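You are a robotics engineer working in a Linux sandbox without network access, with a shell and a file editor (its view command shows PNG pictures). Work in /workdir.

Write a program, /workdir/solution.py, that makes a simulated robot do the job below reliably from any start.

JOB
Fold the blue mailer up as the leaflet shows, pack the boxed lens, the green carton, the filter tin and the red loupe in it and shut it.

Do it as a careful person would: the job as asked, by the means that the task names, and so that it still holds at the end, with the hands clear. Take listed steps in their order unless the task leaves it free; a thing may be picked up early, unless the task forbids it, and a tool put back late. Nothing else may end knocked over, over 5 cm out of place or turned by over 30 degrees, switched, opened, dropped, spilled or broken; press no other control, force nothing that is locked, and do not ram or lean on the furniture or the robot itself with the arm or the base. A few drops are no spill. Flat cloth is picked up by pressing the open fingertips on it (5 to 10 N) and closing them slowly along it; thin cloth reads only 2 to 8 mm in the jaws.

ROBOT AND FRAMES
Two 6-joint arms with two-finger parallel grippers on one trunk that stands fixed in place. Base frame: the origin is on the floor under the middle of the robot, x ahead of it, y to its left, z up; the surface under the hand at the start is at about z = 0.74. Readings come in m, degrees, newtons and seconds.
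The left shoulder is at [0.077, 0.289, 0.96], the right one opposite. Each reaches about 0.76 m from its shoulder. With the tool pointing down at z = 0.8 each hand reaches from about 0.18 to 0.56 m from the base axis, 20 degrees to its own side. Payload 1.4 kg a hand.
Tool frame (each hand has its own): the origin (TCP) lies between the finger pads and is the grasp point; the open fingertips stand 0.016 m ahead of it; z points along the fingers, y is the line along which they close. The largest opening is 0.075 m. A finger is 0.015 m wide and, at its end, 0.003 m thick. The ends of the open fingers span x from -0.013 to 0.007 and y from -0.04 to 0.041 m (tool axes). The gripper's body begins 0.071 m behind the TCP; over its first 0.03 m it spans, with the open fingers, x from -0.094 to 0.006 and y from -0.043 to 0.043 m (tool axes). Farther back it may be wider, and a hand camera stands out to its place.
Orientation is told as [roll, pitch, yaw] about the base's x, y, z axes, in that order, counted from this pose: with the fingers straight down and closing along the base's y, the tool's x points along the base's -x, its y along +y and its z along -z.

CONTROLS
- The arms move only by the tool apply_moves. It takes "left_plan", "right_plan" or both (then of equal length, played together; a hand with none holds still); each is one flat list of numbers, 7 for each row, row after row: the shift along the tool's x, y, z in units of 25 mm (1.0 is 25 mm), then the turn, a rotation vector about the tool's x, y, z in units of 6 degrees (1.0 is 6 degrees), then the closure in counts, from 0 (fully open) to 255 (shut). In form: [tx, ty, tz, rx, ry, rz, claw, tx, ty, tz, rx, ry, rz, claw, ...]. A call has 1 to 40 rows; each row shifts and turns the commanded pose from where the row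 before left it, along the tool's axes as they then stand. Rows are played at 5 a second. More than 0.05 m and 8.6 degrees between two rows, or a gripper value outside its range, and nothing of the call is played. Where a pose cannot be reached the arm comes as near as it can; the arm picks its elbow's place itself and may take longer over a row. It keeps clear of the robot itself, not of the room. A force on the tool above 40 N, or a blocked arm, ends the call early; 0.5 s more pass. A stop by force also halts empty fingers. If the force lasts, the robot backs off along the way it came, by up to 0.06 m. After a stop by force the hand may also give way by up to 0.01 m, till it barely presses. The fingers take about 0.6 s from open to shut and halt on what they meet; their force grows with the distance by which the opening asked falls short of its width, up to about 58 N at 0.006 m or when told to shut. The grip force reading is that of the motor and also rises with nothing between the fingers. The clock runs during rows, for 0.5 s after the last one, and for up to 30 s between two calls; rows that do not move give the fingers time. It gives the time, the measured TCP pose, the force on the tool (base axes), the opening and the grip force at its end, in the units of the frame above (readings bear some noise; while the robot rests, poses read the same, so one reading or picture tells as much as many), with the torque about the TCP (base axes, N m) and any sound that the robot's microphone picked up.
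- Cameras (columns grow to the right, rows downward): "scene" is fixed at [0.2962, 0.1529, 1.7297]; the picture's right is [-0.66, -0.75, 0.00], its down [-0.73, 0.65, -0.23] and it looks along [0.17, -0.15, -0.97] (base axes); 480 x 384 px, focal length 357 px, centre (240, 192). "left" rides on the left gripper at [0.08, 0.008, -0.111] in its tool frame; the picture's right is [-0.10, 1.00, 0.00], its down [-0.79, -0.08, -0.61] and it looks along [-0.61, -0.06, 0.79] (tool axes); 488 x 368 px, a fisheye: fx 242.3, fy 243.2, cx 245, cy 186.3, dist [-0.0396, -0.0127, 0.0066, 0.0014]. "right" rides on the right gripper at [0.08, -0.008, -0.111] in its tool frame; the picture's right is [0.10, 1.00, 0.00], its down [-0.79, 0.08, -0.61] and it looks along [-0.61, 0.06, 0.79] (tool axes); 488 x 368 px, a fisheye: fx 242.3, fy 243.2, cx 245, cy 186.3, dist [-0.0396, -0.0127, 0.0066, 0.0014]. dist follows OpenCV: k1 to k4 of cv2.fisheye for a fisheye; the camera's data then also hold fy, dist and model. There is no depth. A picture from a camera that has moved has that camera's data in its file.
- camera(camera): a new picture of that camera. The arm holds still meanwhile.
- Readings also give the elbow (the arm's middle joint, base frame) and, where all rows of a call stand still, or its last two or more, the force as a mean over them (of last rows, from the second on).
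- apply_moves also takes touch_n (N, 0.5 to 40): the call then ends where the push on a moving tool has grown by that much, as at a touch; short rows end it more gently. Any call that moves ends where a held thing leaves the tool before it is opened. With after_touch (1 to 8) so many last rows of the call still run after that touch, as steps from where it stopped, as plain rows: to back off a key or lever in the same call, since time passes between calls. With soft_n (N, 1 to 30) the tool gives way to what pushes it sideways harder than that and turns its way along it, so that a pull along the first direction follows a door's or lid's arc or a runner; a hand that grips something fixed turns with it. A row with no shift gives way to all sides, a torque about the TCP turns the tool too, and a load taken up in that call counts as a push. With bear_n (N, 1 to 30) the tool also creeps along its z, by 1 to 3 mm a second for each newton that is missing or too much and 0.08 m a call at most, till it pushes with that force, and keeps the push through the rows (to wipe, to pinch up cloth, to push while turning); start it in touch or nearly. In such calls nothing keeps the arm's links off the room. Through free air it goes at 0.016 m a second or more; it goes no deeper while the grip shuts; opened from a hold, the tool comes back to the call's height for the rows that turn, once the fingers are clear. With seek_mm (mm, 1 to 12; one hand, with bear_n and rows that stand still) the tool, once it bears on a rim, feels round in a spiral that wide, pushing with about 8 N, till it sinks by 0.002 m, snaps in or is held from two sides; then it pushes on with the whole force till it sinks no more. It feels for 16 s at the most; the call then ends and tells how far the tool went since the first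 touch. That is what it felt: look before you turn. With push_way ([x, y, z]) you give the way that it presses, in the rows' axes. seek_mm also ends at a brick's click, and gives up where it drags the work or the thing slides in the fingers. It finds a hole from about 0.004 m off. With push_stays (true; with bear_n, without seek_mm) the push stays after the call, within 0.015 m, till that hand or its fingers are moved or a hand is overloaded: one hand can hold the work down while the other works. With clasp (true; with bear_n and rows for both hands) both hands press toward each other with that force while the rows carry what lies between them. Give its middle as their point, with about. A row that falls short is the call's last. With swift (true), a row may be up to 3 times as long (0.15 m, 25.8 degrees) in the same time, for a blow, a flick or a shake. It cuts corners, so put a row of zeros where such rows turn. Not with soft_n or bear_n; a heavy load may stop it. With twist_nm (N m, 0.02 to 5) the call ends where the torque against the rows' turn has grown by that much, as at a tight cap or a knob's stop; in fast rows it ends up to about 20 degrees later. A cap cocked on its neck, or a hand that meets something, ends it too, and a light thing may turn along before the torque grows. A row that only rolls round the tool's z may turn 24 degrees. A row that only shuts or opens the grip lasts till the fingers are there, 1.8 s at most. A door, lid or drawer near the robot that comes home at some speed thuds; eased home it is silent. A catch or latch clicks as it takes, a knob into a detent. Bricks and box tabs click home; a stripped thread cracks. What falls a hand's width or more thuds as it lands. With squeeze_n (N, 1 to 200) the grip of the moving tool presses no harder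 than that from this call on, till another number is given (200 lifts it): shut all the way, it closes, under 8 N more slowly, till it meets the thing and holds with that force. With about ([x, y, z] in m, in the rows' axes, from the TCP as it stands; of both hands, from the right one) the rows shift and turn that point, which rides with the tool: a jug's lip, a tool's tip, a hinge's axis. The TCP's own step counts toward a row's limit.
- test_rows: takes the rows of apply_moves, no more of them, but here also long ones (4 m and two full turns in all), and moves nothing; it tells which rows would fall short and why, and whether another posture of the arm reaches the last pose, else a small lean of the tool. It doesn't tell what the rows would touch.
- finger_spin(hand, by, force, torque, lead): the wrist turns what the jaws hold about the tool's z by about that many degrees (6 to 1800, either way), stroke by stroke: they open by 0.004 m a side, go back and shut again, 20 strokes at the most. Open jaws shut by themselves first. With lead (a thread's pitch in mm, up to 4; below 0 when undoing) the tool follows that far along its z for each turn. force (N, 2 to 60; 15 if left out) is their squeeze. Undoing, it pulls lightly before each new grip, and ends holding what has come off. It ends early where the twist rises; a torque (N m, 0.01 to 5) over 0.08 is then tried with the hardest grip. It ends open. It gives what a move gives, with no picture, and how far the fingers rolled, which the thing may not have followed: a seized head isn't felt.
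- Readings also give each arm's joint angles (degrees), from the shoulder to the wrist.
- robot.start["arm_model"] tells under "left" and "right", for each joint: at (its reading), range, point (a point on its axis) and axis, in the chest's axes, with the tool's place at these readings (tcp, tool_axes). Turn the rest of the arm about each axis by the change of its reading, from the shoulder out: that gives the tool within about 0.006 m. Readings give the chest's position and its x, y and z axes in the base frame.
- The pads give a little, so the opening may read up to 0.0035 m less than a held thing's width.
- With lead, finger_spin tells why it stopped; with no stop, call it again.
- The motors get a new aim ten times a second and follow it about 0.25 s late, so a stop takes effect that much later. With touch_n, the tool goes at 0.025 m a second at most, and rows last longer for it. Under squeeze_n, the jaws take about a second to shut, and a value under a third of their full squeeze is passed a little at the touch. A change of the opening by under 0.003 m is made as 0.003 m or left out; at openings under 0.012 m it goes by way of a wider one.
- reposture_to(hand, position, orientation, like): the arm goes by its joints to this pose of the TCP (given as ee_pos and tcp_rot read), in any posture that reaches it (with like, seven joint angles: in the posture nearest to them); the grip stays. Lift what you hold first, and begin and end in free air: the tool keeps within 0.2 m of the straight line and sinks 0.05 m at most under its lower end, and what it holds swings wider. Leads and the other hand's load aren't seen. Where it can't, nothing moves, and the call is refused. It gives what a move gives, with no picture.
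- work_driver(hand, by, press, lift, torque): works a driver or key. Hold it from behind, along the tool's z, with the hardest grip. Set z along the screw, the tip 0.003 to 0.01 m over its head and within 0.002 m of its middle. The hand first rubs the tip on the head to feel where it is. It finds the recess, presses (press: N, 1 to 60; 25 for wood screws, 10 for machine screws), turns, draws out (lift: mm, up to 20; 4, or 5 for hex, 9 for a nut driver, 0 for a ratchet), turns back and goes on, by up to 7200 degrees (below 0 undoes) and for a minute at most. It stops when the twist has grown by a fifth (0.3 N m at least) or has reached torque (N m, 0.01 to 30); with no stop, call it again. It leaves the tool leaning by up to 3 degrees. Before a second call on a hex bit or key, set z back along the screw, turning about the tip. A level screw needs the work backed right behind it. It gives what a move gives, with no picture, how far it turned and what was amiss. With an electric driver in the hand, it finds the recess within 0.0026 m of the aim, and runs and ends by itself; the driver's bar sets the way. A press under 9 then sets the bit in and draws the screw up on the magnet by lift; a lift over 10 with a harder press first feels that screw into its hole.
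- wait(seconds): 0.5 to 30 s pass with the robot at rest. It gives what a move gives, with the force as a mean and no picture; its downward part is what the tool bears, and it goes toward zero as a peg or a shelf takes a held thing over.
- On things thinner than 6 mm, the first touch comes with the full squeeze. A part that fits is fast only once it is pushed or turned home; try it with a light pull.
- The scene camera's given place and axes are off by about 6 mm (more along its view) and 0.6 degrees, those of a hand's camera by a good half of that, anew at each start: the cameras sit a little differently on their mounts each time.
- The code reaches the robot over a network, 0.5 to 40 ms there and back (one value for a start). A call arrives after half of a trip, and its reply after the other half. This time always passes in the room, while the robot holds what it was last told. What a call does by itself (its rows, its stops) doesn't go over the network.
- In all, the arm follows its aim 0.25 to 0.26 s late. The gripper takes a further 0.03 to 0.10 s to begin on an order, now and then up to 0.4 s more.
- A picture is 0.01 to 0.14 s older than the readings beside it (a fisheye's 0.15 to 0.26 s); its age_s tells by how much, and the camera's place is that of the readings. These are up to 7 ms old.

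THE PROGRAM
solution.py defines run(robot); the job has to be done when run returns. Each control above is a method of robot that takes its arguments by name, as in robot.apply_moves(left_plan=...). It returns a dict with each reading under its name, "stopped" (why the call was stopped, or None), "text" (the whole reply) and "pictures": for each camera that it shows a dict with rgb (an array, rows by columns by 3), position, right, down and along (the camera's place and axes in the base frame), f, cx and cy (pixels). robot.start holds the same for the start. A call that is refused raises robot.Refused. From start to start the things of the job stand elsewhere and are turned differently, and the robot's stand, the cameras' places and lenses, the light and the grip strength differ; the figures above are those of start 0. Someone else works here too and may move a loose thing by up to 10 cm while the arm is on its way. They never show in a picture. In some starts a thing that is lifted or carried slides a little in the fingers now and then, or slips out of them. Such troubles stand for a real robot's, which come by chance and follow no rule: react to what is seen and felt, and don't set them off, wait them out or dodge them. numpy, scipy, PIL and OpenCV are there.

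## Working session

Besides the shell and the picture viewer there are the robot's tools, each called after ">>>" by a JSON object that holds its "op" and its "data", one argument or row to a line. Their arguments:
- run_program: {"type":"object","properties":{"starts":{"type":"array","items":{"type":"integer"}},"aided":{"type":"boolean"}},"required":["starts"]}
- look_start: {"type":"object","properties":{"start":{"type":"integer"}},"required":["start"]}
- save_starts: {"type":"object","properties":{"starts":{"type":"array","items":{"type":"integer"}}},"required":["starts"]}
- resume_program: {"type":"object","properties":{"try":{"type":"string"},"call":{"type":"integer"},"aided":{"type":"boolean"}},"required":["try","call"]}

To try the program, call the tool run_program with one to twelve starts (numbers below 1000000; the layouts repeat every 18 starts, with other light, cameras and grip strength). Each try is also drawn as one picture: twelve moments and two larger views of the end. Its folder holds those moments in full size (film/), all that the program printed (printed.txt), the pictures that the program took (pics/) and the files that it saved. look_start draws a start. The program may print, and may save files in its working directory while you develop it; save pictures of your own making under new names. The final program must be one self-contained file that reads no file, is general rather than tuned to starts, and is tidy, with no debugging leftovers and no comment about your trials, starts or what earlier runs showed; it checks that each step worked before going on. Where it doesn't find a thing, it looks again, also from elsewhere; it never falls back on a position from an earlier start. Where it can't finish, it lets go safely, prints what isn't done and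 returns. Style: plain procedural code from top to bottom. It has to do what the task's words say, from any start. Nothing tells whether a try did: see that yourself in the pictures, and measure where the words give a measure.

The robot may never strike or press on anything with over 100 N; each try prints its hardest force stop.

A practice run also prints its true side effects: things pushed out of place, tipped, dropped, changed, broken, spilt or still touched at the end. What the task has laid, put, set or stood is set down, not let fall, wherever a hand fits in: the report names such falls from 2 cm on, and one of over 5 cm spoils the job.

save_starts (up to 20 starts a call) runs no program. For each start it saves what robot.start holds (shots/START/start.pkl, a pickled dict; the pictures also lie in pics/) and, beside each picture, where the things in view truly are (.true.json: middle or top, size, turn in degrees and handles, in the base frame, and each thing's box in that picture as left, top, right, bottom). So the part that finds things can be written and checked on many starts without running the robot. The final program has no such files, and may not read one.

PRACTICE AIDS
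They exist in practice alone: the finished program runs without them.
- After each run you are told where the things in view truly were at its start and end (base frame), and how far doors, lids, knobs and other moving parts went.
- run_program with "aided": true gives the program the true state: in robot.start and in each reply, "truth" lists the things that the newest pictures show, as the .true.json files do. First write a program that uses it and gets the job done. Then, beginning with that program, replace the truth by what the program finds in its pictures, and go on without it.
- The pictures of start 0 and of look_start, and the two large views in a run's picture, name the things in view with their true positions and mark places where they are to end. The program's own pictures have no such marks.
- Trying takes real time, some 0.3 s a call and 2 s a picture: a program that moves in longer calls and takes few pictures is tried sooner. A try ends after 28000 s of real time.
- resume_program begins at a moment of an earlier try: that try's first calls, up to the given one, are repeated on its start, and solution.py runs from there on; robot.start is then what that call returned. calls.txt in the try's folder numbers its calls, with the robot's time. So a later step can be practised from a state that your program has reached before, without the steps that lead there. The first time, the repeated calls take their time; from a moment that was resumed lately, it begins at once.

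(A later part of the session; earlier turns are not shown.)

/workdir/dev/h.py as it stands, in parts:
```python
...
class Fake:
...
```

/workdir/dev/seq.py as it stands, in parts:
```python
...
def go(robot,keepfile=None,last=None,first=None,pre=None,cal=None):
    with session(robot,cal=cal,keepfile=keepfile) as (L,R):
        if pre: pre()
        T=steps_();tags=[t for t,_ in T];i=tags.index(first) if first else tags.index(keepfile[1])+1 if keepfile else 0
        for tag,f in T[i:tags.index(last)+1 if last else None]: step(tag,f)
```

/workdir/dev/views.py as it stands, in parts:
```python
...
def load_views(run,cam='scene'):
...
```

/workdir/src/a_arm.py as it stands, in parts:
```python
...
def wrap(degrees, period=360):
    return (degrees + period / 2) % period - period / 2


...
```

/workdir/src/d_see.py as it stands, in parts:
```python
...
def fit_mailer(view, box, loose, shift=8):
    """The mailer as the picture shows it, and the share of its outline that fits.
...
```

```bash
cd /workdir; cat src/e_tpush.py src/g_pack.py dev/seq.py solution.py
```

```text
# ---------------------------------------------------------------- sliding the flat mailer into place
# Places on the table are complex numbers here: x + iy.

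FRICTION_CENTRE, FRICTION_RADIUS = 0.045j, 0.135
CORNERS = np.array([(side * x + 1j * y) / 1000 for side in (1, -1)
                    for x, y in ((70, 283), (131, 209), (218, 55), (218, -55), (135, -112), (90, -117))])


def make_pushes():
    """Pushes on the edges, in the mailer's frame: the fingertip's way, and the shift and turn that the mailer makes."""
    edges = [(0, 283, -90), (45, 283, -90), (78, 252, 180), (108, 216.5, -108), (131, 188, 180), (145, 82, 180), (195, 55, -90),
             (215, 0, 180), (195, -55, 90), (145, -82, 180), (75, -117, 90), (35, -117, 90)]
    edges += [(-x, y, 180 - inward) for x, y, inward in edges if x]
    ways, shifts, turns = [], [], []
    for (x, y, inward), aside, length in itertools.product(edges, (-20, 0, 20), (0.015, 0.03, 0.05, 0.08, 0.12, 0.17, 0.23)):
        normal, force = np.exp(1j * np.radians([inward, inward + aside]))
        place = (x + 1j * y) / 1000
        moment = (np.conj(place - FRICTION_CENTRE) * force).imag + 1e-6
        pole = FRICTION_CENTRE + 1j * force * FRICTION_RADIUS ** 2 / moment
        spins = np.exp(1j * np.linspace(0, np.sign(moment) * length / abs(place - pole), 9))
        ways.append([place - 0.018 * normal, *(pole + (place - 0.003 * normal - pole) * spins)])
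        shifts.append(pole - pole * spins[-1])
        turns.append(spins[-1])
    return np.array(ways), np.array(shifts), np.array(turns)


def off_station(place, spin):
    """How far the mailer is from lying with its lid to the left or right, in units of what is allowed."""
    x = np.clip(0.39, world.far - 0.36, world.far - 0.24)
    goals = ((x - 0.02j, np.exp(-0.18j)), (x + 0.02j, -np.exp(0.18j)))
    return np.min([np.hypot(np.abs(place - goal) / 0.018, np.angle(spin / facing) / 0.09) for goal, facing in goals], 0)


def plan_pushes():
    """First pushes of the best series that bring the mailer to its station: each is the fingertip's way."""
    ways, shifts, turns = make_pushes()
    place, spin = np.array([world.box["x"] + 1j * world.box["y"]]), np.exp(1j * np.radians([world.box["yaw"]]))
    start, things = place + spin * ways, np.array([x + 1j * y for x, y, _ in world.items.values()])
    far = max(world.far, (place + spin * CORNERS).real.max() + 0.005)
    spent, first, found = np.zeros(1), None, []
    for _ in range(5):
        tips = place[:, None, None] + spin[:, None, None] * ways[:, ::3]
        place, spin = (place[:, None] + spin[:, None] * shifts).ravel(), np.outer(spin, turns).ravel()
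        spent = (spent[:, None] + 1 + 5 * np.abs(ways[:, -1] - ways[:, 1])).ravel()
        first = np.arange(len(ways)) if first is None else np.repeat(first, len(ways))
        tips, corners = tips.reshape(len(place), -1), place[:, None] + spin[:, None] * CORNERS
        reach = np.min([np.abs(tips - 0.06 - 0.3j * side).max(1) for side in (1, -1)], 0)
        allowed = (reach < 0.56) & (tips.real.min(1) > max(world.far - 0.42, 0.2)) & (tips.real.max(1) < world.far - 0.02)
        allowed &= (corners.real.min(1) > 0.15) & (corners.real.max(1) < far)
        allowed &= (place + spin * FRICTION_CENTRE).real > world.far - 0.38
        for thing in things:
            allowed &= np.abs(np.c_[tips, corners] - thing).min(1) > 0.05
        off = off_station(place, spin)
        best = np.argsort(np.where(allowed, spent + off, np.inf))[:min(allowed.sum(), 400)]
        place, spin, spent, first = place[best], spin[best], spent[best], first[best]
        found += zip(spent + 2 * np.maximum(off[best], 0.4), first)
    return [start[index] for index in dict.fromkeys(index for _, index in sorted(found))]


def push_along(way):
    """Move the shut fingertips along this way on the table. Tells whether an arm could do so."""
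    options = []
    for hand in world.hands.values():
        around = obstacles(hand)
        bearing = np.degrees(np.angle(way.mean() - 0.06 - 0.3j * hand.side))
        for turn, pitch in itertools.product((0, 45, -45, 90, -90), (20, 30, 42)):
            marks = [mark(hand, (0, 0, z), (0, pitch, 0), force=(0, 0, -load), frame=own_frame(hand, tip.real, tip.imag, bearing + turn))
                     for tip, z, load in [(way[0], 50, 0), *((tip, 0, 2.5) for tip in way)]]
            raised = [(p + 0.03 * Z, *others) for p, *others in marks[1::3]]
            options.append((min(ease(hand, raised, around), ease(hand, marks[1::4]) - 5, 22) - abs(turn) / 20 - abs(pitch - 25) / 10, hand, marks))
    room, hand, marks = max(options, key=lambda option: option[0])
    if room < 10:
        return False
    travel(hand, marks[0])
    glide(hand, *marks[1:], step=10)
    for _ in range(2):
        lag = (marks[-1][0] - measured_pose(hand)[0]) * [1, 1, 0]
        if np.linalg.norm(lag) > 0.003:
            glide(hand, (hand.aim[0] + lag, *marks[-1][1:]))
        log('TIP lag', np.round(lag * 1000, 1), np.round(fingertip(hand)[2], 1))
    glide(hand, shifted(hand, (0, 0, 50)), step=15)
    note(hand, 'pushed')
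    rest(hand)
    return True


def station_mailer():
    for _ in range(14):
        off = off_station(world.box["x"] + 1j * world.box["y"], np.exp(1j * np.radians(world.box["yaw"])))
        log('TIP off', round(off, 1), *(round(world.box[k], 3) for k in ('x', 'y', 'yaw')))
        if off < 1:
            return
        try:
            if not any(map(push_along, plan_pushes()[:20])):
                break
        except Trouble as trouble:
            log('TIP retry', trouble)
            withdraw()
        view = look("scene")
        world.box, share = fit_mailer(view, search_mailer(view, {}), {})
    raise Trouble("the mailer does not come into place")
# ---------------------------------------------------------------- packing and shutting

def grasp_mark(hand, frame, pitch, gap, back=0, up=0, roll=0):
    """The hand on a thing that stands at the frame's origin, or drawn back and up from there (mm)."""
    return mark(hand, (0, -2 - back, 7 + up), (0, pitch, roll), gap, frame=frame)


def way_in(hand, frame, pitch, gap):
    back, up = polar(65, 90 - pitch)
    return [grasp_mark(hand, frame, pitch, gap, back, up + 25), grasp_mark(hand, frame, pitch, gap, 10, 25),
            grasp_mark(hand, frame, pitch, gap)]


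def grasps(name, pitches, turns):
    """Ways to take a thing, the easiest first: (ease, hand, heading, pitch). At no turn it is taken by its ends."""
    x, y, yaw = world.items[name]
    headings = range(-160, 181, 20) if ITEMS[name].round else [yaw + 90 + turn for turn in turns]
    found = []
    for hand in world.hands.values():
        around = obstacles(hand, name)
        for heading, pitch in itertools.product(headings, pitches):
            room = ease(hand, way_in(hand, own_frame(hand, x, y, heading), pitch, OPEN), around)
            found.append((min(room, 50) + 30 * min(hand.side * y, 0) - pitch / 10, hand, heading, pitch))
    return sorted(found, key=lambda grasp: -grasp[0])


def pick(hand, name, heading, pitch):
    frame = own_frame(hand, *world.items[name][:2], heading)
    marks = way_in(hand, frame, pitch, OPEN)
    travel(hand, marks[0])
    snap(hand.name)
    glide(hand, *marks[1:])
    glide(hand, *[grasp_mark(hand, frame, pitch, 0)] * 8, squeeze_n=8)
    note(hand, 'grip')
    hand.load = name
    glide(hand, grasp_mark(hand, frame, pitch, 0, 0, 10), grasp_mark(hand, frame, pitch, 0, 20, 100), step=10)
    note(hand, 'lifted')
    snap(hand.name)


def lower_into_mailer(hand, name):
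    item, box = ITEMS[name], world.box
    origin = np.array([box["x"], box["y"], 0]) + rot(Z, box["yaw"]) @ [-item.place[0], item.place[1], 0] / 1000
    frame = own_frame(hand, *origin[:2], box["yaw"] + 90)
    way = ((50, 105, 0), (50, 45, 0), (30, 15, 0), (5, 7, 0)) if item.place[1] > 0 else ((10, 105, 8), (9, 33, 8), (6, 15, 3), (4, 5, 0))
    roll = -5 * np.sign(hand.side * item.place[0])       # away from the wall and the wing

    def marks(gap):
        return [grasp_mark(hand, frame, item.pitch + lean, gap, back, up, roll) for back, up, lean in (*way, (0, 3, 0))]

    travel(hand, marks(0)[0])
    glide(hand, *marks(0)[1:])
    note(hand, 'set')
    gap, hand.load = item.size[0] + 6, None
    glide(hand, *[marks(gap)[-1]] * 4, *marks(gap)[-2::-1], squeeze_n=200)
    note(hand, 'out')
    world.items[name] = (*origin[:2], box["yaw"])
    rest(hand)


def park(name):
    """Stand a thing at the side of the table, turned so that it can be packed from there."""
    item, plans = ITEMS[name], []
    for room, hand, heading, pitch in grasps(name, (0, 15, 30, 45), (0, 90, 180, 270))[:3]:
        turn = 0 if item.round else wrap(heading - world.items[name][2] - 90, 180)
        around = obstacles(hand, name)
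        for x, facing, flip in itertools.product((0.39, 0.45, 0.51, 0.57), range(-60, 61, 30), (1, -1)):
            put, take = (own_frame(hand, x, 0.4 * hand.side, facing + extra) for extra in (turn * flip, 0))
            rooms = [ease(hand, way_in(hand, frame, lean, OPEN), around) for frame, lean in ((put, pitch), (take, item.pitch))]
            plans.append((min(room, *rooms) + min(*rooms, 70) / 4, hand, heading, pitch, put, facing))
    _, hand, heading, pitch, put, facing = max(plans, key=lambda plan: plan[0])
    log('TIP','park', name, _, hand.name, heading, pitch, put[0], facing)
    pick(hand, name, heading, pitch)
    travel(hand, way_in(hand, put, pitch, 0)[0])
    glide(hand, *way_in(hand, put, pitch, 0)[1:])
    hand.load = None
    marks = way_in(hand, put, pitch, OPEN)
    glide(hand, *[marks[-1]] * 3, *marks[-2::-1], squeeze_n=200)
    world.items[name] = (*put[0][:2], facing + 90)
    rest(hand)


def pack(name):
    if grasps(name, [ITEMS[name].pitch], (0, 180))[0][0] < 8:
        park(name)
        snap(); true_box()
    room, hand, heading, pitch = grasps(name, [ITEMS[name].pitch], (0, 180))[0]
    log('TIP',name, room, hand.name, heading, pitch)
    pick(hand, name, heading, pitch)
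    lower_into_mailer(hand, name)


def astride(hand, lid, tuck, lean, gap, on_lid=4, on_tuck=1.5):
    """One fingertip on the lid and one on the tuck flap, to both sides of their crease."""
    (along, out), (down, front) = (np.array([polar(1, angle + 90), polar(1, angle)]) for angle in (lid, lid + tuck))
    back = np.linalg.solve(np.c_[along, down], 2 * (out - front) - polar(gap, lean))[0]
    v, z = 59 + (115 - back) * along + 2 * out
    return mark(hand, (0, v, z), (90, 25, -lean), gap, 1, (0, *(-on_lid * out - on_tuck * front)))


def shut_lid(hand):
    """Lead the lid down with one finger while the other keeps the tuck flap in, then press the lid home."""
    def tip(v, z, lean, gap, load=0):
        return mark(hand, (0, v, z), (90, 25, -lean), gap, 1, (0, 0, -load))

    travel(hand, tip(68, 215, 0, 48))
    glide(hand, tip(68, 178, 0, 48))
    for a in [(0, 105, 0, 42, 0, 2), (15, 110, 3, 40, 3), (30, 114, 6, 38), (45, 117, 12, 38), (58, 120, 20, 38), (67, 120, 25, 38), (75, 118, 28, 38)]:
        glide(hand, astride(hand, *a)); note(hand, a[:2], 1)
    for a in [(-18, 80, 10, 55, 4), (-26, 70, -5, 70, 5), (-32, 60, -8, 70, 6), (-32, 60, -8, 70, 14), (-32, 60, -8, 70), (-32, 100, -8, 70)]:
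        glide(hand, tip(*a)); note(hand, a, 1)
    rest(hand)
exec(open('/workdir/dev/h.py').read())
def clear_table():
    for name in ITEMS:
        if abs(world.items[name][1])<0.34 or cKDTree(card_points(world.box)[:,:2]).query(world.items[name][:2])[0]<0.07:
            for _ in range(2):
                park(name);want=world.items[name];snap();true_items()
                if np.hypot(*np.subtract(want,world.items[name])[:2])<0.02: break
def S(h): return h.name[0].upper()
def away(hand): rest(hand);leave_front(other(hand))
def bear(hand):
    a=world.box['back'];hold_lid(other(hand));fold_back_ear(hand);world.box['bear'+S(hand)]=88;rest(hand);leave_lid(other(hand),a)
def fear(hand):
    hold_front(other(hand));fold_front_ear(hand);world.box['fear'+S(hand)]=88
def screase(hand):
    crease_side(hand);world.box.update({'outer'+S(hand):45,'top'+S(hand):7,'inner'+S(hand):7});away(hand)
def side(hand):
    hold_lid(other(hand),2)
    raise_side(hand)
def lock(hand):
    roll_side(hand)
    if fingertip(hand,-1)[2]>24 and not D.dry: raise Trouble('jam')
    lock_side(hand)
    world.box.update({k+S(hand):90 for k in('outer','top','inner')});rest(hand);leave_lid(other(hand),85)
def wing(hand):
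    hold_front(other(hand),15);twist_wing(hand);wrap_wing(hand)
def lidhand(): return world.hands[1 if abs(wrap(world.box['yaw']))<90 else -1]
def steps_():
    L,R=world.hands[1],world.hands[-1]
    def cal(): measure_robot();set_gauge();true_items()
    def tuck(): fold_tuck(lidhand());assume(tuck=94)
    def back(): fold_back_wall(lidhand());assume(tuck=80)
    return [('cal',cal),('clear',clear_table),('station',station_mailer),('crack',lambda:start_front_wall(other(lidhand()))),('tuck',tuck),('back',back),
      ('front',lambda:fold_front_wall(other(lidhand()))),('turn',lambda:turn_mailer(lidhand(),max(.39,world.far-.372),0)),
      *[(f.__name__+S(h),lambda f=f,h=h:f(h)) for h in(R,L) for f in(bear,fear,screase,side,lock)],('wingL',lambda:(wing(L),away(L))),('wingR',lambda:(wing(R),away(R))),
      *[(n.split()[1],lambda n=n:(pack(n),snap(),item_state())) for n in ITEMS],('shut',lambda:(shut_lid(R),snap(),item_state()))]
def go(robot,keepfile=None,last=None,first=None,pre=None,cal=None):
    with session(robot,cal=cal,keepfile=keepfile) as (L,R):
        if pre: pre()
        T=steps_();tags=[t for t,_ in T];i=tags.index(first) if first else tags.index(keepfile[1])+1 if keepfile else 0
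        for tag,f in T[i:tags.index(last)+1 if last else None]: step(tag,f)
exec(open('/workdir/dev/seq.py').read())
def run(robot): go(robot,('096_start14','screaseR'),last='wingR')
if __name__=='__main__': run(Fake(14))
```

```bash
cd /workdir; cat dev/h.py src/a_arm.py; cat s.sh l.sh
```

```text
# dev harness: exec()s the parts of src/ into this namespace
import glob,pickle,json,sys,os,copy
sys.path.insert(0,'/workdir/dev')
for _f in sorted(glob.glob('/workdir/src/[a-y]_*.py')): exec(compile(open(_f).read(),_f,'exec'))
import model as _m
np.set_printoptions(suppress=True,linewidth=200,precision=3)
D=SimpleNamespace(fine=False,dry=False,n=0,truth={},pics=[],sounds=[],warn={},tag='')
def log(*a):
    if D.dry: return
    with open('log.txt','a') as f: print(*a,file=f)
class Spy:
    def __init__(s,r):
        s.r=r;s.start=r.start;s.Refused=getattr(r,'Refused',KeyError);s.eat(r.start)
    def eat(s,r):
        for t in r.get('truth',[]): D.truth[t['name'].replace('blue mailer ','')]=t
        for k in ('sound','sounds','heard'):
            if r.get(k): D.sounds.append(str(r[k]))
        D.sounds+=[l for l in r.get('text','').split('\n') if 'click' in l or 'thud' in l]
        odd=[l for l in r.get('text','').split('\n') if re.search('reach|short|near|stopp|limit|block|slower',l)]
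        if odd: log('TIP ODD',D.n,' '.join(odd)[:260])
    def __getattr__(s,n):
        def f(**k):
            r=getattr(s.r,n)(**k);D.n+=1;s.eat(r)
            if n=='camera' and not D.dry: D.pics.append(dict(n=D.n,tag=D.tag,cam=k['camera'],pic=r['pictures'][k['camera']],truth=r.get('truth'),reply={a:b for a,b in world.reply.items() if a not in('pictures','truth','text')},box=dict(world.box)))
            return r
        return f
def true_angles(): return {n:D.truth[w]['now'] for n,w in _m.TRUE.items() if w in D.truth}
def true_box():
    if D.dry: return
    m=D.truth['blue mailer'];world.box.update(x=m['centre'][0],y=m['centre'][1],yaw=m['yaw'],**true_angles());true_items()
def state():
    m=D.truth['blue mailer'];a=true_angles();old=getattr(D,'shown',{});a.update(X=m['centre'][0]*1000,Y=m['centre'][1]*1000,yaw=m['yaw'],tilt=m['tilt'])
    ch={k:v for k,v in a.items() if abs(v-old.get(k,0))>=1.5};D.shown={**old,**ch}
    return ' '.join(f'{k}={v:.0f}' for k,v in ch.items())
def note(hand,t='',finger=0):
    if D.dry: return
    F=box_frame(hand)[1].T@world.reply[hand.name+'_force']
    log('TIP',D.n,hand.name[0],t,np.round(fingertip(hand,finger)).astype(int),'F',np.round(F).astype(int),'g%.0f'%read_gap(hand),'o%.0f'%np.linalg.norm(world.reply[other(hand).name+'_force']),state(),*set(D.sounds));D.sounds=[]
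def snap(*cams):
    for c in cams or ('scene',): world.robot.camera(camera=c)
def keep(name):
    if D.dry: return
    log('TIP == keep',name,'call',D.n,state())
    pickle.dump(dict(w={k:v for k,v in vars(world).items() if k not in('robot','reply')},n=D.n,truth=D.truth),open(f'keep_{name}.pkl','wb'))
def old_cal(hand,B):
    hand.true=SimpleNamespace(at=B['at']-B['off'],range=B['rng'],points=B['pt'],axes=B['ax'],tcp=B['tcp'],R=B['R'],sag=B['sag'],mount_turn=B['mR'],mount_shift=B['mt']);hand.level=TABLE;take_over(hand)
def begin(robot,cal=None,keepfile=None):
    world.robot=Spy(robot);world.reply=robot.start;world.box={};world.far=0.6;world.items={};world.scene_error=np.zeros(6)
    if keepfile:
        k=pickle.load(open(glob.glob(f'/workdir/runs/{keepfile[0]}*/keep_{keepfile[1]}.pkl')[0],'rb'));vars(world).update(k['w']);D.n=k['n'];D.truth={**k['truth'],**D.truth}
        for h in world.hands.values(): vars(h).setdefault('friction',FRICTION_BAND);vars(h).setdefault('level',TABLE+(0.0028 if keepfile[0]=='079' else 0));vars(h).setdefault('load',None);vars(h).setdefault('holds',None);h.force=h.force if len(h.force)==6 else wrench(h.force,h.aim[1]@TIP)
        if D.dry: D.truth=k['truth'];robot.sync()
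        else: world.reply=world.robot.wait(seconds=0.5)
    else:
        world.hands={1:make_hand('left',1),-1:make_hand('right',-1)}
        if cal:
            B=pickle.load(open(f'/workdir/dev/{cal}.pkl','rb'))
            for h in world.hands.values(): old_cal(h,B[h.name])
    if (cal or keepfile) and not hasattr(world.hands[1],'rest'): v=look('scene');[choose_rest(h,v) for h in world.hands.values()]
    if cal or keepfile: dry,D.dry=D.dry,False;true_box();D.dry=dry
    return world.hands[1],world.hands[-1]
def finish():
    if not D.dry: pickle.dump(D.pics,open('pics.pkl','wb'))
    for k,v in D.warn.items(): print('  near',k,v)
def panel_points():
    if not hasattr(D,'pp'):
        D.pp={}
        for n,v in _m.PAN.items():
            P=np.array(v[3],np.float32);g=np.mgrid[P[:,0].min():P[:,0].max()+1:6,P[:,1].min():P[:,1].max()+1:6].reshape(2,-1).T
            e=np.vstack([np.linspace(a,b,int(np.linalg.norm(a-b)/4)+2) for a,b in zip(P,np.roll(P,1,0))])
            g=np.vstack([e]+[p for p in g if cv2.pointPolygonTest(P,tuple(map(float,p)),False)>0]);D.pp[n]=np.c_[g/1000,np.zeros(len(g))]
    F=_m.frames(world.box);R=rot(Z,world.box['yaw']);t=np.array([world.box['x'],world.box['y'],.7415])
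    return {n:(P@F[n][0].T+F[n][1])@R.T+t for n,P in D.pp.items()}
_send=send
def send(hand,path,**k):
    if D.dry and world.box:
        from scipy.spatial import cKDTree
        o=other(hand);O=arm_balls(o,o.q,o.gap);q=hand.q;PP=panel_points();names=sum([[n]*len(P) for n,P in PP.items()],[]);T=cKDTree(np.vstack(list(PP.values())))
        for p,R,gap,F in path:
            q,e=true_solve(hand,p,R,q);B=arm_balls(hand,q,gap);C=B[np.r_[2:11,13:len(B)]];d,i=T.query(C[:,:3]);d-=C[:,3]
            at=np.round(box_frame(hand)[1].T@(p+R@TIP-box_frame(hand)[0])*1000).astype(int)
            for key,v,lim in [('other',ball_gap(B,O)*1e3,20),('trunk',min(trunk_gap(B),trunk_gap(arm_balls(hand,q+lead(hand,q,F),gap)))*1e3,12),('cmdother',ball_gap(arm_balls(hand,q+lead(hand,q,F),gap),arm_balls(o,o.q+lead(o,o.q,o.force),o.gap))*1e3,10),('joint',joint_margin(hand.arm,q),4),('miss',-e*1e3,-1),('table',(C[:,2]-C[:,3]).min()*1e3-740,3),(names[i[d.argmin()]],d.min()*1e3,4)]:
                kk=(D.tag,hand.name[0],key)
                if v<lim and v<D.warn.get(kk,(1e9,))[0]: D.warn[kk]=(round(v),at)
    return _send(hand,path,**k)
class Fake:
    def __init__(s,n):
        s.start=pickle.load(open(f'/workdir/shots/{n}/start.pkl','rb'));s.r=dict(s.start,text='',stopped=None);D.dry=True
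        s.start['truth']=json.load(open(f'/workdir/shots/{n}/pics/000_scene.true.json'))['things']
    def sync(s):
        for h in world.hands.values():
            p,R=chain(h.arm,h.q)[:2]
            s.r.update({h.name+'_ee_pos':p,h.name+'_tcp_rot':Rotation.from_matrix(R@DOWN).as_euler('xyz',degrees=True),h.name+'_gripper_width':max(h.gap,0.002),h.name+'_joint angles':np.insert(h.q,2,0)})
        world.reply=s.r
    def apply_moves(s,**k): s.sync();return s.r
    def camera(s,camera): return dict(s.r,pictures=s.start['pictures'])
    def wait(s,seconds): return s.r
    def reposture_to(s,**k): s.sync();return s.r
def assume(**k):
    if D.dry: world.box.update(k)
def record(f):
    """run f in a dry run; returns the balls of every row"""
    global send
    out=[];s0=send
    def s1(hand,path,**k):
        q=hand.q
        for p,R,gap,F in path: q=true_solve(hand,p,R,q)[0];out.append(arm_balls(hand,q,gap))
        return _send(hand,path,**k)
    send=s1
    try: f()
    finally: send=s0
    return out
def best_hold(hand,path,cands,n=6,gap=0):
    from scipy.spatial import cKDTree
    P=np.vstack(path[::2]);res=[];PP=np.vstack(list(panel_points().values()));T=cKDTree(PP[PP[:,2]>.748])
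    for place,tool in cands:
        m=mark(hand,place,tool,gap);q,e=true_solve(hand,*m[:2])
        if e>1e-3: continue
        B=arm_balls(hand,q,gap/1000);g=[ball_gap(B,P)*1e3-10,(T.query(B[:,:3])[0]-B[:,3]).min()*1e3+5,min(trunk_gap(B),trunk_gap(arm_balls(hand,q+lead(hand,q,wrench(-20*Z,m[1]@TIP)),gap/1000)))*1e3+3,joint_margin(hand.arm,q)*2,((B[:,2]-B[:,3])[np.r_[2:11,13:len(B)]].min()-.74)*1e3+20]
        res.append((round(min(g)),place,tool,np.round(g)))
    for r in sorted(res,key=lambda r:-r[0])[:n]: print(*r)
from contextlib import contextmanager
@contextmanager
def session(robot,cal=None,keepfile=None):
    try: yield begin(robot,cal,keepfile)
    except Exception as e:
        import traceback
        tb=' < '.join(f'{f.name}:{f.lineno}' for f in traceback.extract_tb(e.__traceback__)[:1:-1])
        msg=f'TIP FAIL {type(e).__name__} {e} | {tb} | '+' '.join(l for l in world.reply.get('text','').split('\n') if 'reach' in l or 'short' in l)[:400]
        msg+=' '.join(f" {h.name[0]}:{np.round(fingertip(h))} F{world.reply[h.name+'_force']} q{np.round(h.q)}" for h in world.hands.values()) if world.box else ''
        log(msg,'' if D.dry else state());D.dry and print(msg)
    finally: finish()
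def step(tag,f,*a,**k):
    D.tag=tag;f(*a);assume(**k);snap();true_box();keep(tag)

def true_items():
    for n in ITEMS:
        if n in D.truth: world.items[n]=(*D.truth[n]['centre'][:2],D.truth[n]['yaw'])
def item_state():
    o,A=box_frame(world.hands[1])
    log('TIP items',*[f"{n.split()[1]}{np.round(A.T@(np.array(D.truth[n]['centre'])-o)*1000).astype(int)} {wrap(D.truth[n]['yaw']-world.box['yaw'],180):.0f} t{D.truth[n]['tilt']}" for n in ITEMS if n in D.truth])

def overlay(view,box,pose=None,k=2):
    o=cv2.resize(np.uint8(view.rgb),None,fx=k,fy=k,interpolation=cv2.INTER_CUBIC)
    for rim in card_rims(box,view.t): cv2.polylines(o,[np.int32((project(view,rim,pose)+.5)*k*16-8)],True,(255,255,0),1,cv2.LINE_AA,4)
    return o
def mont(ims,n=4,W=1440,path='/tmp/v.png'):
    w=W//n;h=int(w*ims[0].shape[0]/ims[0].shape[1]);ims=[cv2.resize(i,(w,h),interpolation=cv2.INTER_AREA) for i in ims];ims+=[ims[0]*0]*(-len(ims)%n)
    cv2.imwrite(path,np.vstack([np.hstack(ims[i:i+n]) for i in range(0,len(ims),n)])[...,::-1])
PIV={'front':(0,-59),'back':(0,59),'lid':(0,117.3),'tuck':(0,232),'fear':(90,-88.3),'bear':(90,88.3),'outer':(93,0),'top':(151.5,0),'inner':(158,0),'wing':(82,173)}
def true_state(T,fresh=None):
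    """pose and angles in the true base frame"""
    m=T['blue mailer'];ang={n:T[w]['now'] for n,w in _m.TRUE.items() if w in T};P=panel_poses(dict(x=0,y=0,yaw=0,**ang));A=[[0,0]];B=[m['centre'][:2]]
    for n,w in _m.TRUE.items():
        if w in T and (fresh is None or w in fresh) and (n in('front','back','outerL','outerR') or abs(ang.get(PANELS[n].parent,0))+abs(ang.get(PANELS[PANELS[n].parent].parent,0))+abs(ang.get('back',0))*(n in('tuck','wingL','wingR'))<1):
            p=PIV[n.rstrip('LR')];A.append((P[n][0]@[p[0]*(-1 if n[-1]=='L' else 1)/1e3,p[1]/1e3,0]+P[n][1])[:2]);B.append(T[w]['pivot'][:2])
    A=np.array(A);B=np.array(B);a=A-A.mean(0);b=B-B.mean(0)
    yaw=np.degrees(np.arctan2((a[:,0]*b[:,1]-a[:,1]*b[:,0]).sum(),(a*b).sum())) if len(A)>3 else m['yaw']
    yaw=m['yaw']+np.clip(wrap(yaw-m['yaw']),-.5,.5);c=(B.mean(0)-rot(Z,yaw)[:2,:2]@A.mean(0));c=m['centre'][:2]+np.clip(c-m['centre'][:2],-5e-4,5e-4)
    return dict(x=c[0],y=c[1],yaw=yaw,**ang)
def to_mine(x,y,yaw):
    d,s=getattr(world,'gauge',(0,np.zeros(2)));return (*(rot(Z,d)[:2,:2]@[x,y]+s),yaw+d)
def truth_box():
    b=true_state(D.truth,D.fresh);b['x'],b['y'],b['yaw']=to_mine(b['x'],b['y'],b['yaw']);return b
def set_gauge():
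    if D.dry: return
    b=true_state(D.truth,D.fresh);d=wrap(world.box['yaw']-b['yaw']);world.gauge=(d,np.array([world.box['x'],world.box['y']])-rot(Z,d)[:2,:2]@[b['x'],b['y']])
    log('TIP gauge %.1f %.1f yaw %.2f far %.3f'%((world.box['x']-b['x'])*1e3,(world.box['y']-b['y'])*1e3,d,world.far))
def true_box():
    if not D.dry: world.box.update(truth_box());true_items()
def true_items():
    for n in ITEMS:
        if n in D.truth: world.items[n]=to_mine(*D.truth[n]['centre'][:2],D.truth[n]['yaw'])
D.fresh=None
_look=look
def look(name):
    v=_look(name)
    if not D.dry:
        if D.pics[-1]['truth']: D.fresh={t['name'].replace('blue mailer ','') for t in D.pics[-1]['truth']}
        D.pics[-1].update(view={k:x for k,x in vars(v).items() if k not in('rgb','blue','free')},free=np.packbits(v.free>0),gauge=getattr(world,'gauge',None),all=dict(D.truth),items=dict(world.items))
    return v
def snap(*cams):
    for c in cams or ('scene',): look(c)
import heapq
import itertools
import re
from contextlib import suppress
from functools import lru_cache
from types import SimpleNamespace

import cv2
import numpy as np
from scipy.ndimage import map_coordinates
from scipy.optimize import least_squares
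from scipy.spatial import cKDTree
from scipy.spatial.distance import cdist
from scipy.spatial.transform import Rotation

TABLE = 0.74
X, Y, Z = np.eye(3)
DOWN = np.diag([-1.0, 1.0, -1.0])
SHOULDERS = np.array([[0.07, side * 0.295, z, 0.08] for side in (1, -1) for z in (0.9, 0.96)])
JOINTS = [0, 1, 3, 4, 5, 6]
world = SimpleNamespace()


class Trouble(Exception):
    """A step did not go as planned."""


# ---------------------------------------------------------------- geometry

def rot(axis, degrees):
    x, y, z = axis
    c, s = np.cos(np.radians(degrees)), np.sin(np.radians(degrees))
    k = 1 - c
    return np.array([[c + x * x * k, x * y * k - z * s, x * z * k + y * s],
                     [y * x * k + z * s, c + y * y * k, y * z * k - x * s],
                     [z * x * k - y * s, z * y * k + x * s, c + z * z * k]])


def rotvec(R):
    return Rotation.from_matrix(R).as_rotvec()


def from_rotvec(v):
    return Rotation.from_rotvec(v).as_matrix()


def polar(radius, degrees):
    return radius * np.cos(np.radians(degrees)), radius * np.sin(np.radians(degrees))


def wrap(degrees, period=360):
    return (degrees + period / 2) % period - period / 2


def between(a, b, share):
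    """The pose that lies this share of the way from pose a to pose b."""
    return a[0] + (b[0] - a[0]) * share, a[1] @ from_rotvec(rotvec(a[1].T @ b[1]) * share)


def steps(a, b, length, degrees):
    """How many steps of this length and turn lead from pose a to pose b."""
    turn = np.degrees(np.linalg.norm(rotvec(a[1].T @ b[1])))
    return int(np.ceil(max(np.linalg.norm(b[0] - a[0]) / length, turn / degrees, 1)))


# ---------------------------------------------------------------- arm model

def read_arm(start, name):
    model, chest = start["arm_model"][name], np.array(start["chest position"])
    axes, limits = np.array(model["axis"])[JOINTS], np.array(model["range"])[JOINTS]
    limits[2, 0] = 24       # with a straighter elbow the arm reaches no farther
    return SimpleNamespace(
        at=np.array(model["at"])[JOINTS], range=limits,
        points=np.array(model["point"])[JOINTS] + chest, axes=axes / np.linalg.norm(axes, axis=1)[:, None],
        tcp=np.array(model["tcp"]) + chest, R=Rotation.from_matrix(np.array(model["tool_axes"]).T).as_matrix())


def chain(arm, q):
    """TCP position and axes, Jacobian and joint places at these joint angles."""
    R, t, points, axes = np.eye(3), np.zeros(3), [], []
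    for point, axis, angle in zip(arm.points, arm.axes, q - arm.at):
        points.append(R @ point + t)
        axes.append(R @ axis)
        r = rot(axis, angle)
        t, R = t + R @ (point - r @ point), R @ r
    p, points, axes = R @ arm.tcp + t, np.array(points), np.array(axes)
    return p, R @ arm.R, np.vstack([np.cross(axes, p - points).T, axes.T]), points


def solve(arm, p, R, q=None):
    """Joint angles for a TCP pose, and by how much they miss it."""
    if q is None:
        wrist, elbow = p - 0.19 * R[:, 2] - arm.points[0], arm.points[3] - arm.points[0]
        swing = np.degrees(np.arctan2(wrist[1], wrist[0]) - np.arctan2(elbow[1], elbow[0]))
        q = np.array([arm.at[0] + swing * arm.axes[0][2], 45, 90, 40, 90, 0])
        x = chain(arm, q)[1].T @ R[:, 0]
        q[5] = np.clip(np.degrees(np.arctan2(x[1], x[0])) * np.sign(arm.axes[5] @ arm.R[:, 2]), -117, 117)
    for _ in range(40):
        p0, R0, J, _ = chain(arm, q)
        error = np.r_[p - p0, 0.2 * rotvec(R @ R0.T)]
        if np.linalg.norm(error) < 2e-5:
            break
        J[3:] *= 0.2
        change = np.degrees(np.linalg.solve(J.T @ J + 1e-5 * np.eye(6), J.T @ error))
        q = np.clip(q + change * min(1, 25 / np.abs(change).max()), *arm.range.T)
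    return q, np.linalg.norm(error)


def joint_margin(arm, q):
    return np.minimum(q - arm.range[:, 0], arm.range[:, 1] - q).min()


def weight_torques(arm, q):
    p, R, J, joints = chain(arm, q)
    centres = (joints[1:3].mean(0), joints[2:4].mean(0), joints[4], p - R @ [0.04, 0, 0.11])
    torques = np.zeros(6)
    for centre, mass, n in zip(centres, (1.0, 0.9, 0.4, 0.75), (2, 3, 4, 6)):
        lever = centre - joints[:n]
        torques[:n] -= 9.81 * mass * (lever[:, 1] * J[3, :n] - lever[:, 0] * J[4, :n])
    return torques


# Spread of the terms of bent_arm: joint offsets, axis turns, link shifts, sag, camera mount, tool mount.
BEND_SPREAD = np.repeat([2, 0.5, 0.25, 3, 1, 0.1, 0.15, 0.5, 0.4, 3, 0.3, 1], [6, 3, 15, 3, 15, 1, 2, 3, 3, 3, 3, 3])


def bent_arm(arm, terms):
    """The arm as it truly is, given its deviations from the nominal model (degrees and mm)."""
    turns = from_rotvec(np.cumsum(np.radians(terms[6:24].reshape(6, 3)), 0))
    links = np.diff(np.vstack([arm.points, arm.tcp]), axis=0)
    shifts = np.vstack([terms[24:42].reshape(6, 3), arm.R @ terms[57:60]]) / 1000
    places = np.cumsum(np.vstack([arm.points[0], np.einsum("nij,nj->ni", turns, links)]) + shifts, 0)
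    return SimpleNamespace(
        at=arm.at - terms[:6], range=arm.range, points=places[:6], axes=np.einsum("nij,nj->ni", turns, arm.axes),
        tcp=places[6], R=turns[5] @ arm.R @ from_rotvec(np.radians(terms[54:57])),
        sag=terms[42:48] + [0, 0.06, 0.06, 0.7, 0.7, 0.7],
        mount_turn=from_rotvec(np.radians(terms[48:51])), mount_shift=terms[51:54] / 1000)


def true_pose(hand, q):
    return chain(hand.true, q + hand.true.sag * weight_torques(hand.arm, q))[:2]


def true_solve(hand, p, R, q=None):
    q, miss = solve(hand.true, p, R, q)
    return q - hand.true.sag * weight_torques(hand.arm, q), miss


def beads(a, b, radius, count):
    return [[*point, radius] for point in np.linspace(a, b, count)]


@lru_cache
def hand_balls(gap):
    """Balls (x, y, z, radius) that cover the gripper, in the tool frame."""
    balls = []
    for side in (-1, 1):
        y = side * (gap * 500 + np.array([2, 4, 6, 5, 9, 7, 12, 9]))
        balls += [[3, y[0], 10, 4], [-1, y[1], 0, 7], [-5, y[2], -15, 10], [-20, y[3], -17, 8]]
        balls += beads([-6, y[4], -33], [-40, y[5], -35], 11, 3) + beads([-7, y[6], -52], [-68, y[7], -54], 13, 4)
    for y in (-31, 0, 31):
        balls += beads([-7, y, -78], [-81, y, -78], 15, 4)
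    balls += beads([-44, 0, -110], [-44, 0, -165], 33, 3) + beads([0, 0, -135], [62, 0, -122], 11, 4)
    return np.array(balls + [[88, 0, -119, 22]]) / 1000


def arm_balls(hand, q, gap):
    """Balls that cover gripper, wrist and forearm, in the base frame."""
    p, R, _, joints = chain(hand.true, q)
    balls = hand_balls(gap)
    wrist = p + R @ [-0.044, 0, -0.166]
    arm = beads(joints[2], joints[3], 0.042, 7) + beads(joints[3], wrist, 0.042, 3)
    arm += beads(joints[4], joints[4] + 0.9 * (joints[4] - wrist), 0.042, 2)
    return np.vstack([np.c_[balls[:, :3] @ R.T + p, balls[:, 3]], arm])


def ball_gap(a, b):
    return (cdist(a[:, :3], b[:, :3]) - a[:, None, 3] - b[None, :, 3]).min()


def trunk_gap(balls):
    outside = np.maximum(np.maximum([-0.2, -0.42, 0.5] - balls[:, :3], balls[:, :3] - [0.155, 0.42, 0.87]), 0)
    return min((np.linalg.norm(outside, axis=1) - balls[:, 3]).min(), ball_gap(balls, SHOULDERS))


#!/bin/bash
# s.sh RUN: one-line summaries
for d in /workdir/runs/$1*; do echo "# ${d##*/}"; grep -h TIP $d/log.txt | sed 's/TIP //; s/  */ /g; s/\[ /[/g' | grep -E "keep|FAIL|retry|click|ODD|resync" | cut -c1-${2:-230} | sed 's/== keep //; s/call //' | awk '/FAIL|ODD|retry/{printf "\n  %s\n",$0;next}{printf "%s|",$0}'; echo; done
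#!/bin/bash
# l.sh RUN_startN FROM TO
grep -h TIP /workdir/runs/$1*/log.txt | sed 's/TIP //; s/  */ /g; s/\[ /[/g' | sed -n "/keep $2/,/keep ${3:-NONE}/p" | cut -c1-${4:-170}
```

```bash
cd /workdir; cat > solution.py <<'E'
exec(open('/workdir/dev/seq.py').read())
def run(robot): go(robot)
if __name__=='__main__': run(Fake(14))
E
cat > /tmp/ev.py <<'E'
exec(open('/workdir/dev/views.py').read())
import time
for run in sys.argv[1:]:
    print('#',run)
    for v in load_views(run):
        if v.truth is None or v.tag in('cal','clear','station'): continue
        T=v.truth;P=dict(v.prior)
        loose={k:s for k,s in dict(front=8,back=8,tuck=10,lid=2).items()}
        t=time.time();b,share=fit_mailer(v,P,loose)
        print(v.tag.ljust(9),'dx %.1f dy %.1f dyaw %.1f'%((b['x']-T['x'])*1e3,(b['y']-T['y'])*1e3,wrap(b['yaw']-T['yaw'])),' '.join(f"{k} {P.get(k,0):.0f}>{b[k]:.0f}/{T[k]:.0f}" for k in loose),'sh %.2f'%share,'t%.1f'%(time.time()-t))
E
ls -d runs/09[4-7]*; python3 /tmp/ev.py 096_start14 096_start7 097_start14
```

```text
runs/094_start0
runs/094_start1
runs/094_start14
runs/094_start4
runs/094_start7
runs/095_start14
runs/096_start0
runs/096_start1
runs/096_start14
runs/096_start7
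runs/097_start14
# 096_start14
crack     dx -0.4 dy -0.1 dyaw 0.0 front 25>17/16 back -0>-1/-0 tuck 0>2/0 lid 0>1/0 sh 0.93 t0.4
tuck      dx -0.6 dy 0.1 dyaw -0.1 front 16>17/16 back -0>-1/-0 tuck 0>-50/88 lid 0>2/0 sh 0.84 t0.4
back      dx -0.7 dy -0.3 dyaw -0.1 front 16>17/16 back 72>70/71 tuck 88>114/85 lid 0>2/1 sh 0.92 t0.3
front     dx -0.7 dy 0.2 dyaw -0.1 front 85>85/86 back 71>71/71 tuck 85>105/85 lid 1>1/1 sh 0.76 t0.3
turn      dx -0.6 dy 0.1 dyaw 0.0 front 86>87/86 back 71>68/70 tuck 85>109/85 lid 1>3/1 sh 0.99 t0.3
bearR     dx -0.4 dy -0.2 dyaw -0.0 front 86>87/85 back 70>69/70 tuck 85>117/85 lid 1>2/1 sh 0.98 t0.3
fearR     dx -1.0 dy 0.6 dyaw 0.1 front 90>94/91 back 70>69/69 tuck 85>109/85 lid 1>-0/1 sh 0.99 t0.3
screaseR  dx -0.6 dy -0.7 dyaw 0.2 front 91>89/86 back 69>65/67 tuck 85>109/85 lid 1>3/1 sh 0.95 t0.3
sideR     dx -1.0 dy -0.6 dyaw -0.5 front 86>88/86 back 88>87/89 tuck 85>115/85 lid 1>4/1 sh 0.84 t0.3
# 096_start7
crack     dx 0.2 dy -0.1 dyaw 0.0 front 25>19/18 back -0>-2/-0 tuck 0>-3/0 lid -0>2/0 sh 0.97 t0.3
tuck      dx -0.1 dy 0.1 dyaw 0.1 front 18>19/18 back -0>-0/-0 tuck 0>-91/94 lid 0>-4/0 sh 0.75 t0.3
back      dx -1.0 dy -0.1 dyaw -0.2 front 18>21/18 back 72>73/72 tuck 94>85/87 lid 0>-4/0 sh 0.77 t0.3
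front     dx 0.0 dy -0.1 dyaw -0.1 front 85>85/85 back 72>73/72 tuck 87>77/87 lid 0>-3/0 sh 0.70 t0.3
turn      dx 0.5 dy 0.2 dyaw -0.1 front 85>86/85 back 72>69/70 tuck 87>110/87 lid 0>-1/0 sh 0.78 t0.4
bearR     dx 0.8 dy -0.2 dyaw -0.1 front 85>86/84 back 70>70/72 tuck 87>115/87 lid 0>2/1 sh 0.75 t0.4
fearR     dx -0.4 dy -0.1 dyaw -0.0 front 90>93/90 back 72>69/70 tuck 87>108/87 lid 1>0/1 sh 0.91 t0.4
screaseR  dx 0.6 dy 0.7 dyaw 0.1 front 90>86/85 back 70>67/68 tuck 87>110/87 lid 1>1/1 sh 0.79 t0.4
sideR     dx 8.6 dy 1.6 dyaw 2.1 front 85>84/84 back 88>90/89 tuck 87>99/87 lid 1>3/2 sh 0.62 t0.4
# 097_start14
sideR     dx -0.2 dy -0.3 dyaw -0.4 front 86>88/85 back 88>90/90 tuck 85>115/85 lid 1>0/1 sh 0.86 t0.4
lockR     dx -0.8 dy -2.1 dyaw 0.1 front 85>92/88 back 85>89/90 tuck 85>113/87 lid 1>1/-0 sh 0.95 t0.4
bearL     dx -0.5 dy -1.9 dyaw 0.0 front 88>92/88 back 90>90/90 tuck 87>110/86 lid -0>1/1 sh 0.94 t0.4
fearL     dx -0.5 dy -0.4 dyaw 0.2 front 90>94/91 back 90>89/90 tuck 86>96/86 lid 1>1/1 sh 0.95 t0.4
screaseL  dx -1.3 dy -1.2 dyaw -0.2 front 91>102/91 back 90>89/90 tuck 86>108/86 lid 1>1/1 sh 0.90 t0.4
sideL     dx 0.1 dy -2.7 dyaw -0.3 front 91>110/91 back 88>90/90 tuck 86>108/86 lid 1>-2/1 sh 0.87 t0.4
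lockL     dx -1.1 dy -1.9 dyaw 0.1 front 91>76/91 back 85>87/89 tuck 86>114/86 lid 1>2/0 sh 0.95 t0.4
wingL     dx -0.9 dy -2.3 dyaw 0.3 front 90>75/91 back 89>90/91 tuck 86>113/86 lid 0>2/2 sh 0.85 t0.4
wingR     dx 2.6 dy -2.1 dyaw 0.9 front 90>66/91 back 91>88/88 tuck 86>98/86 lid 2>0/-1 sh 0.80 t0.4
```

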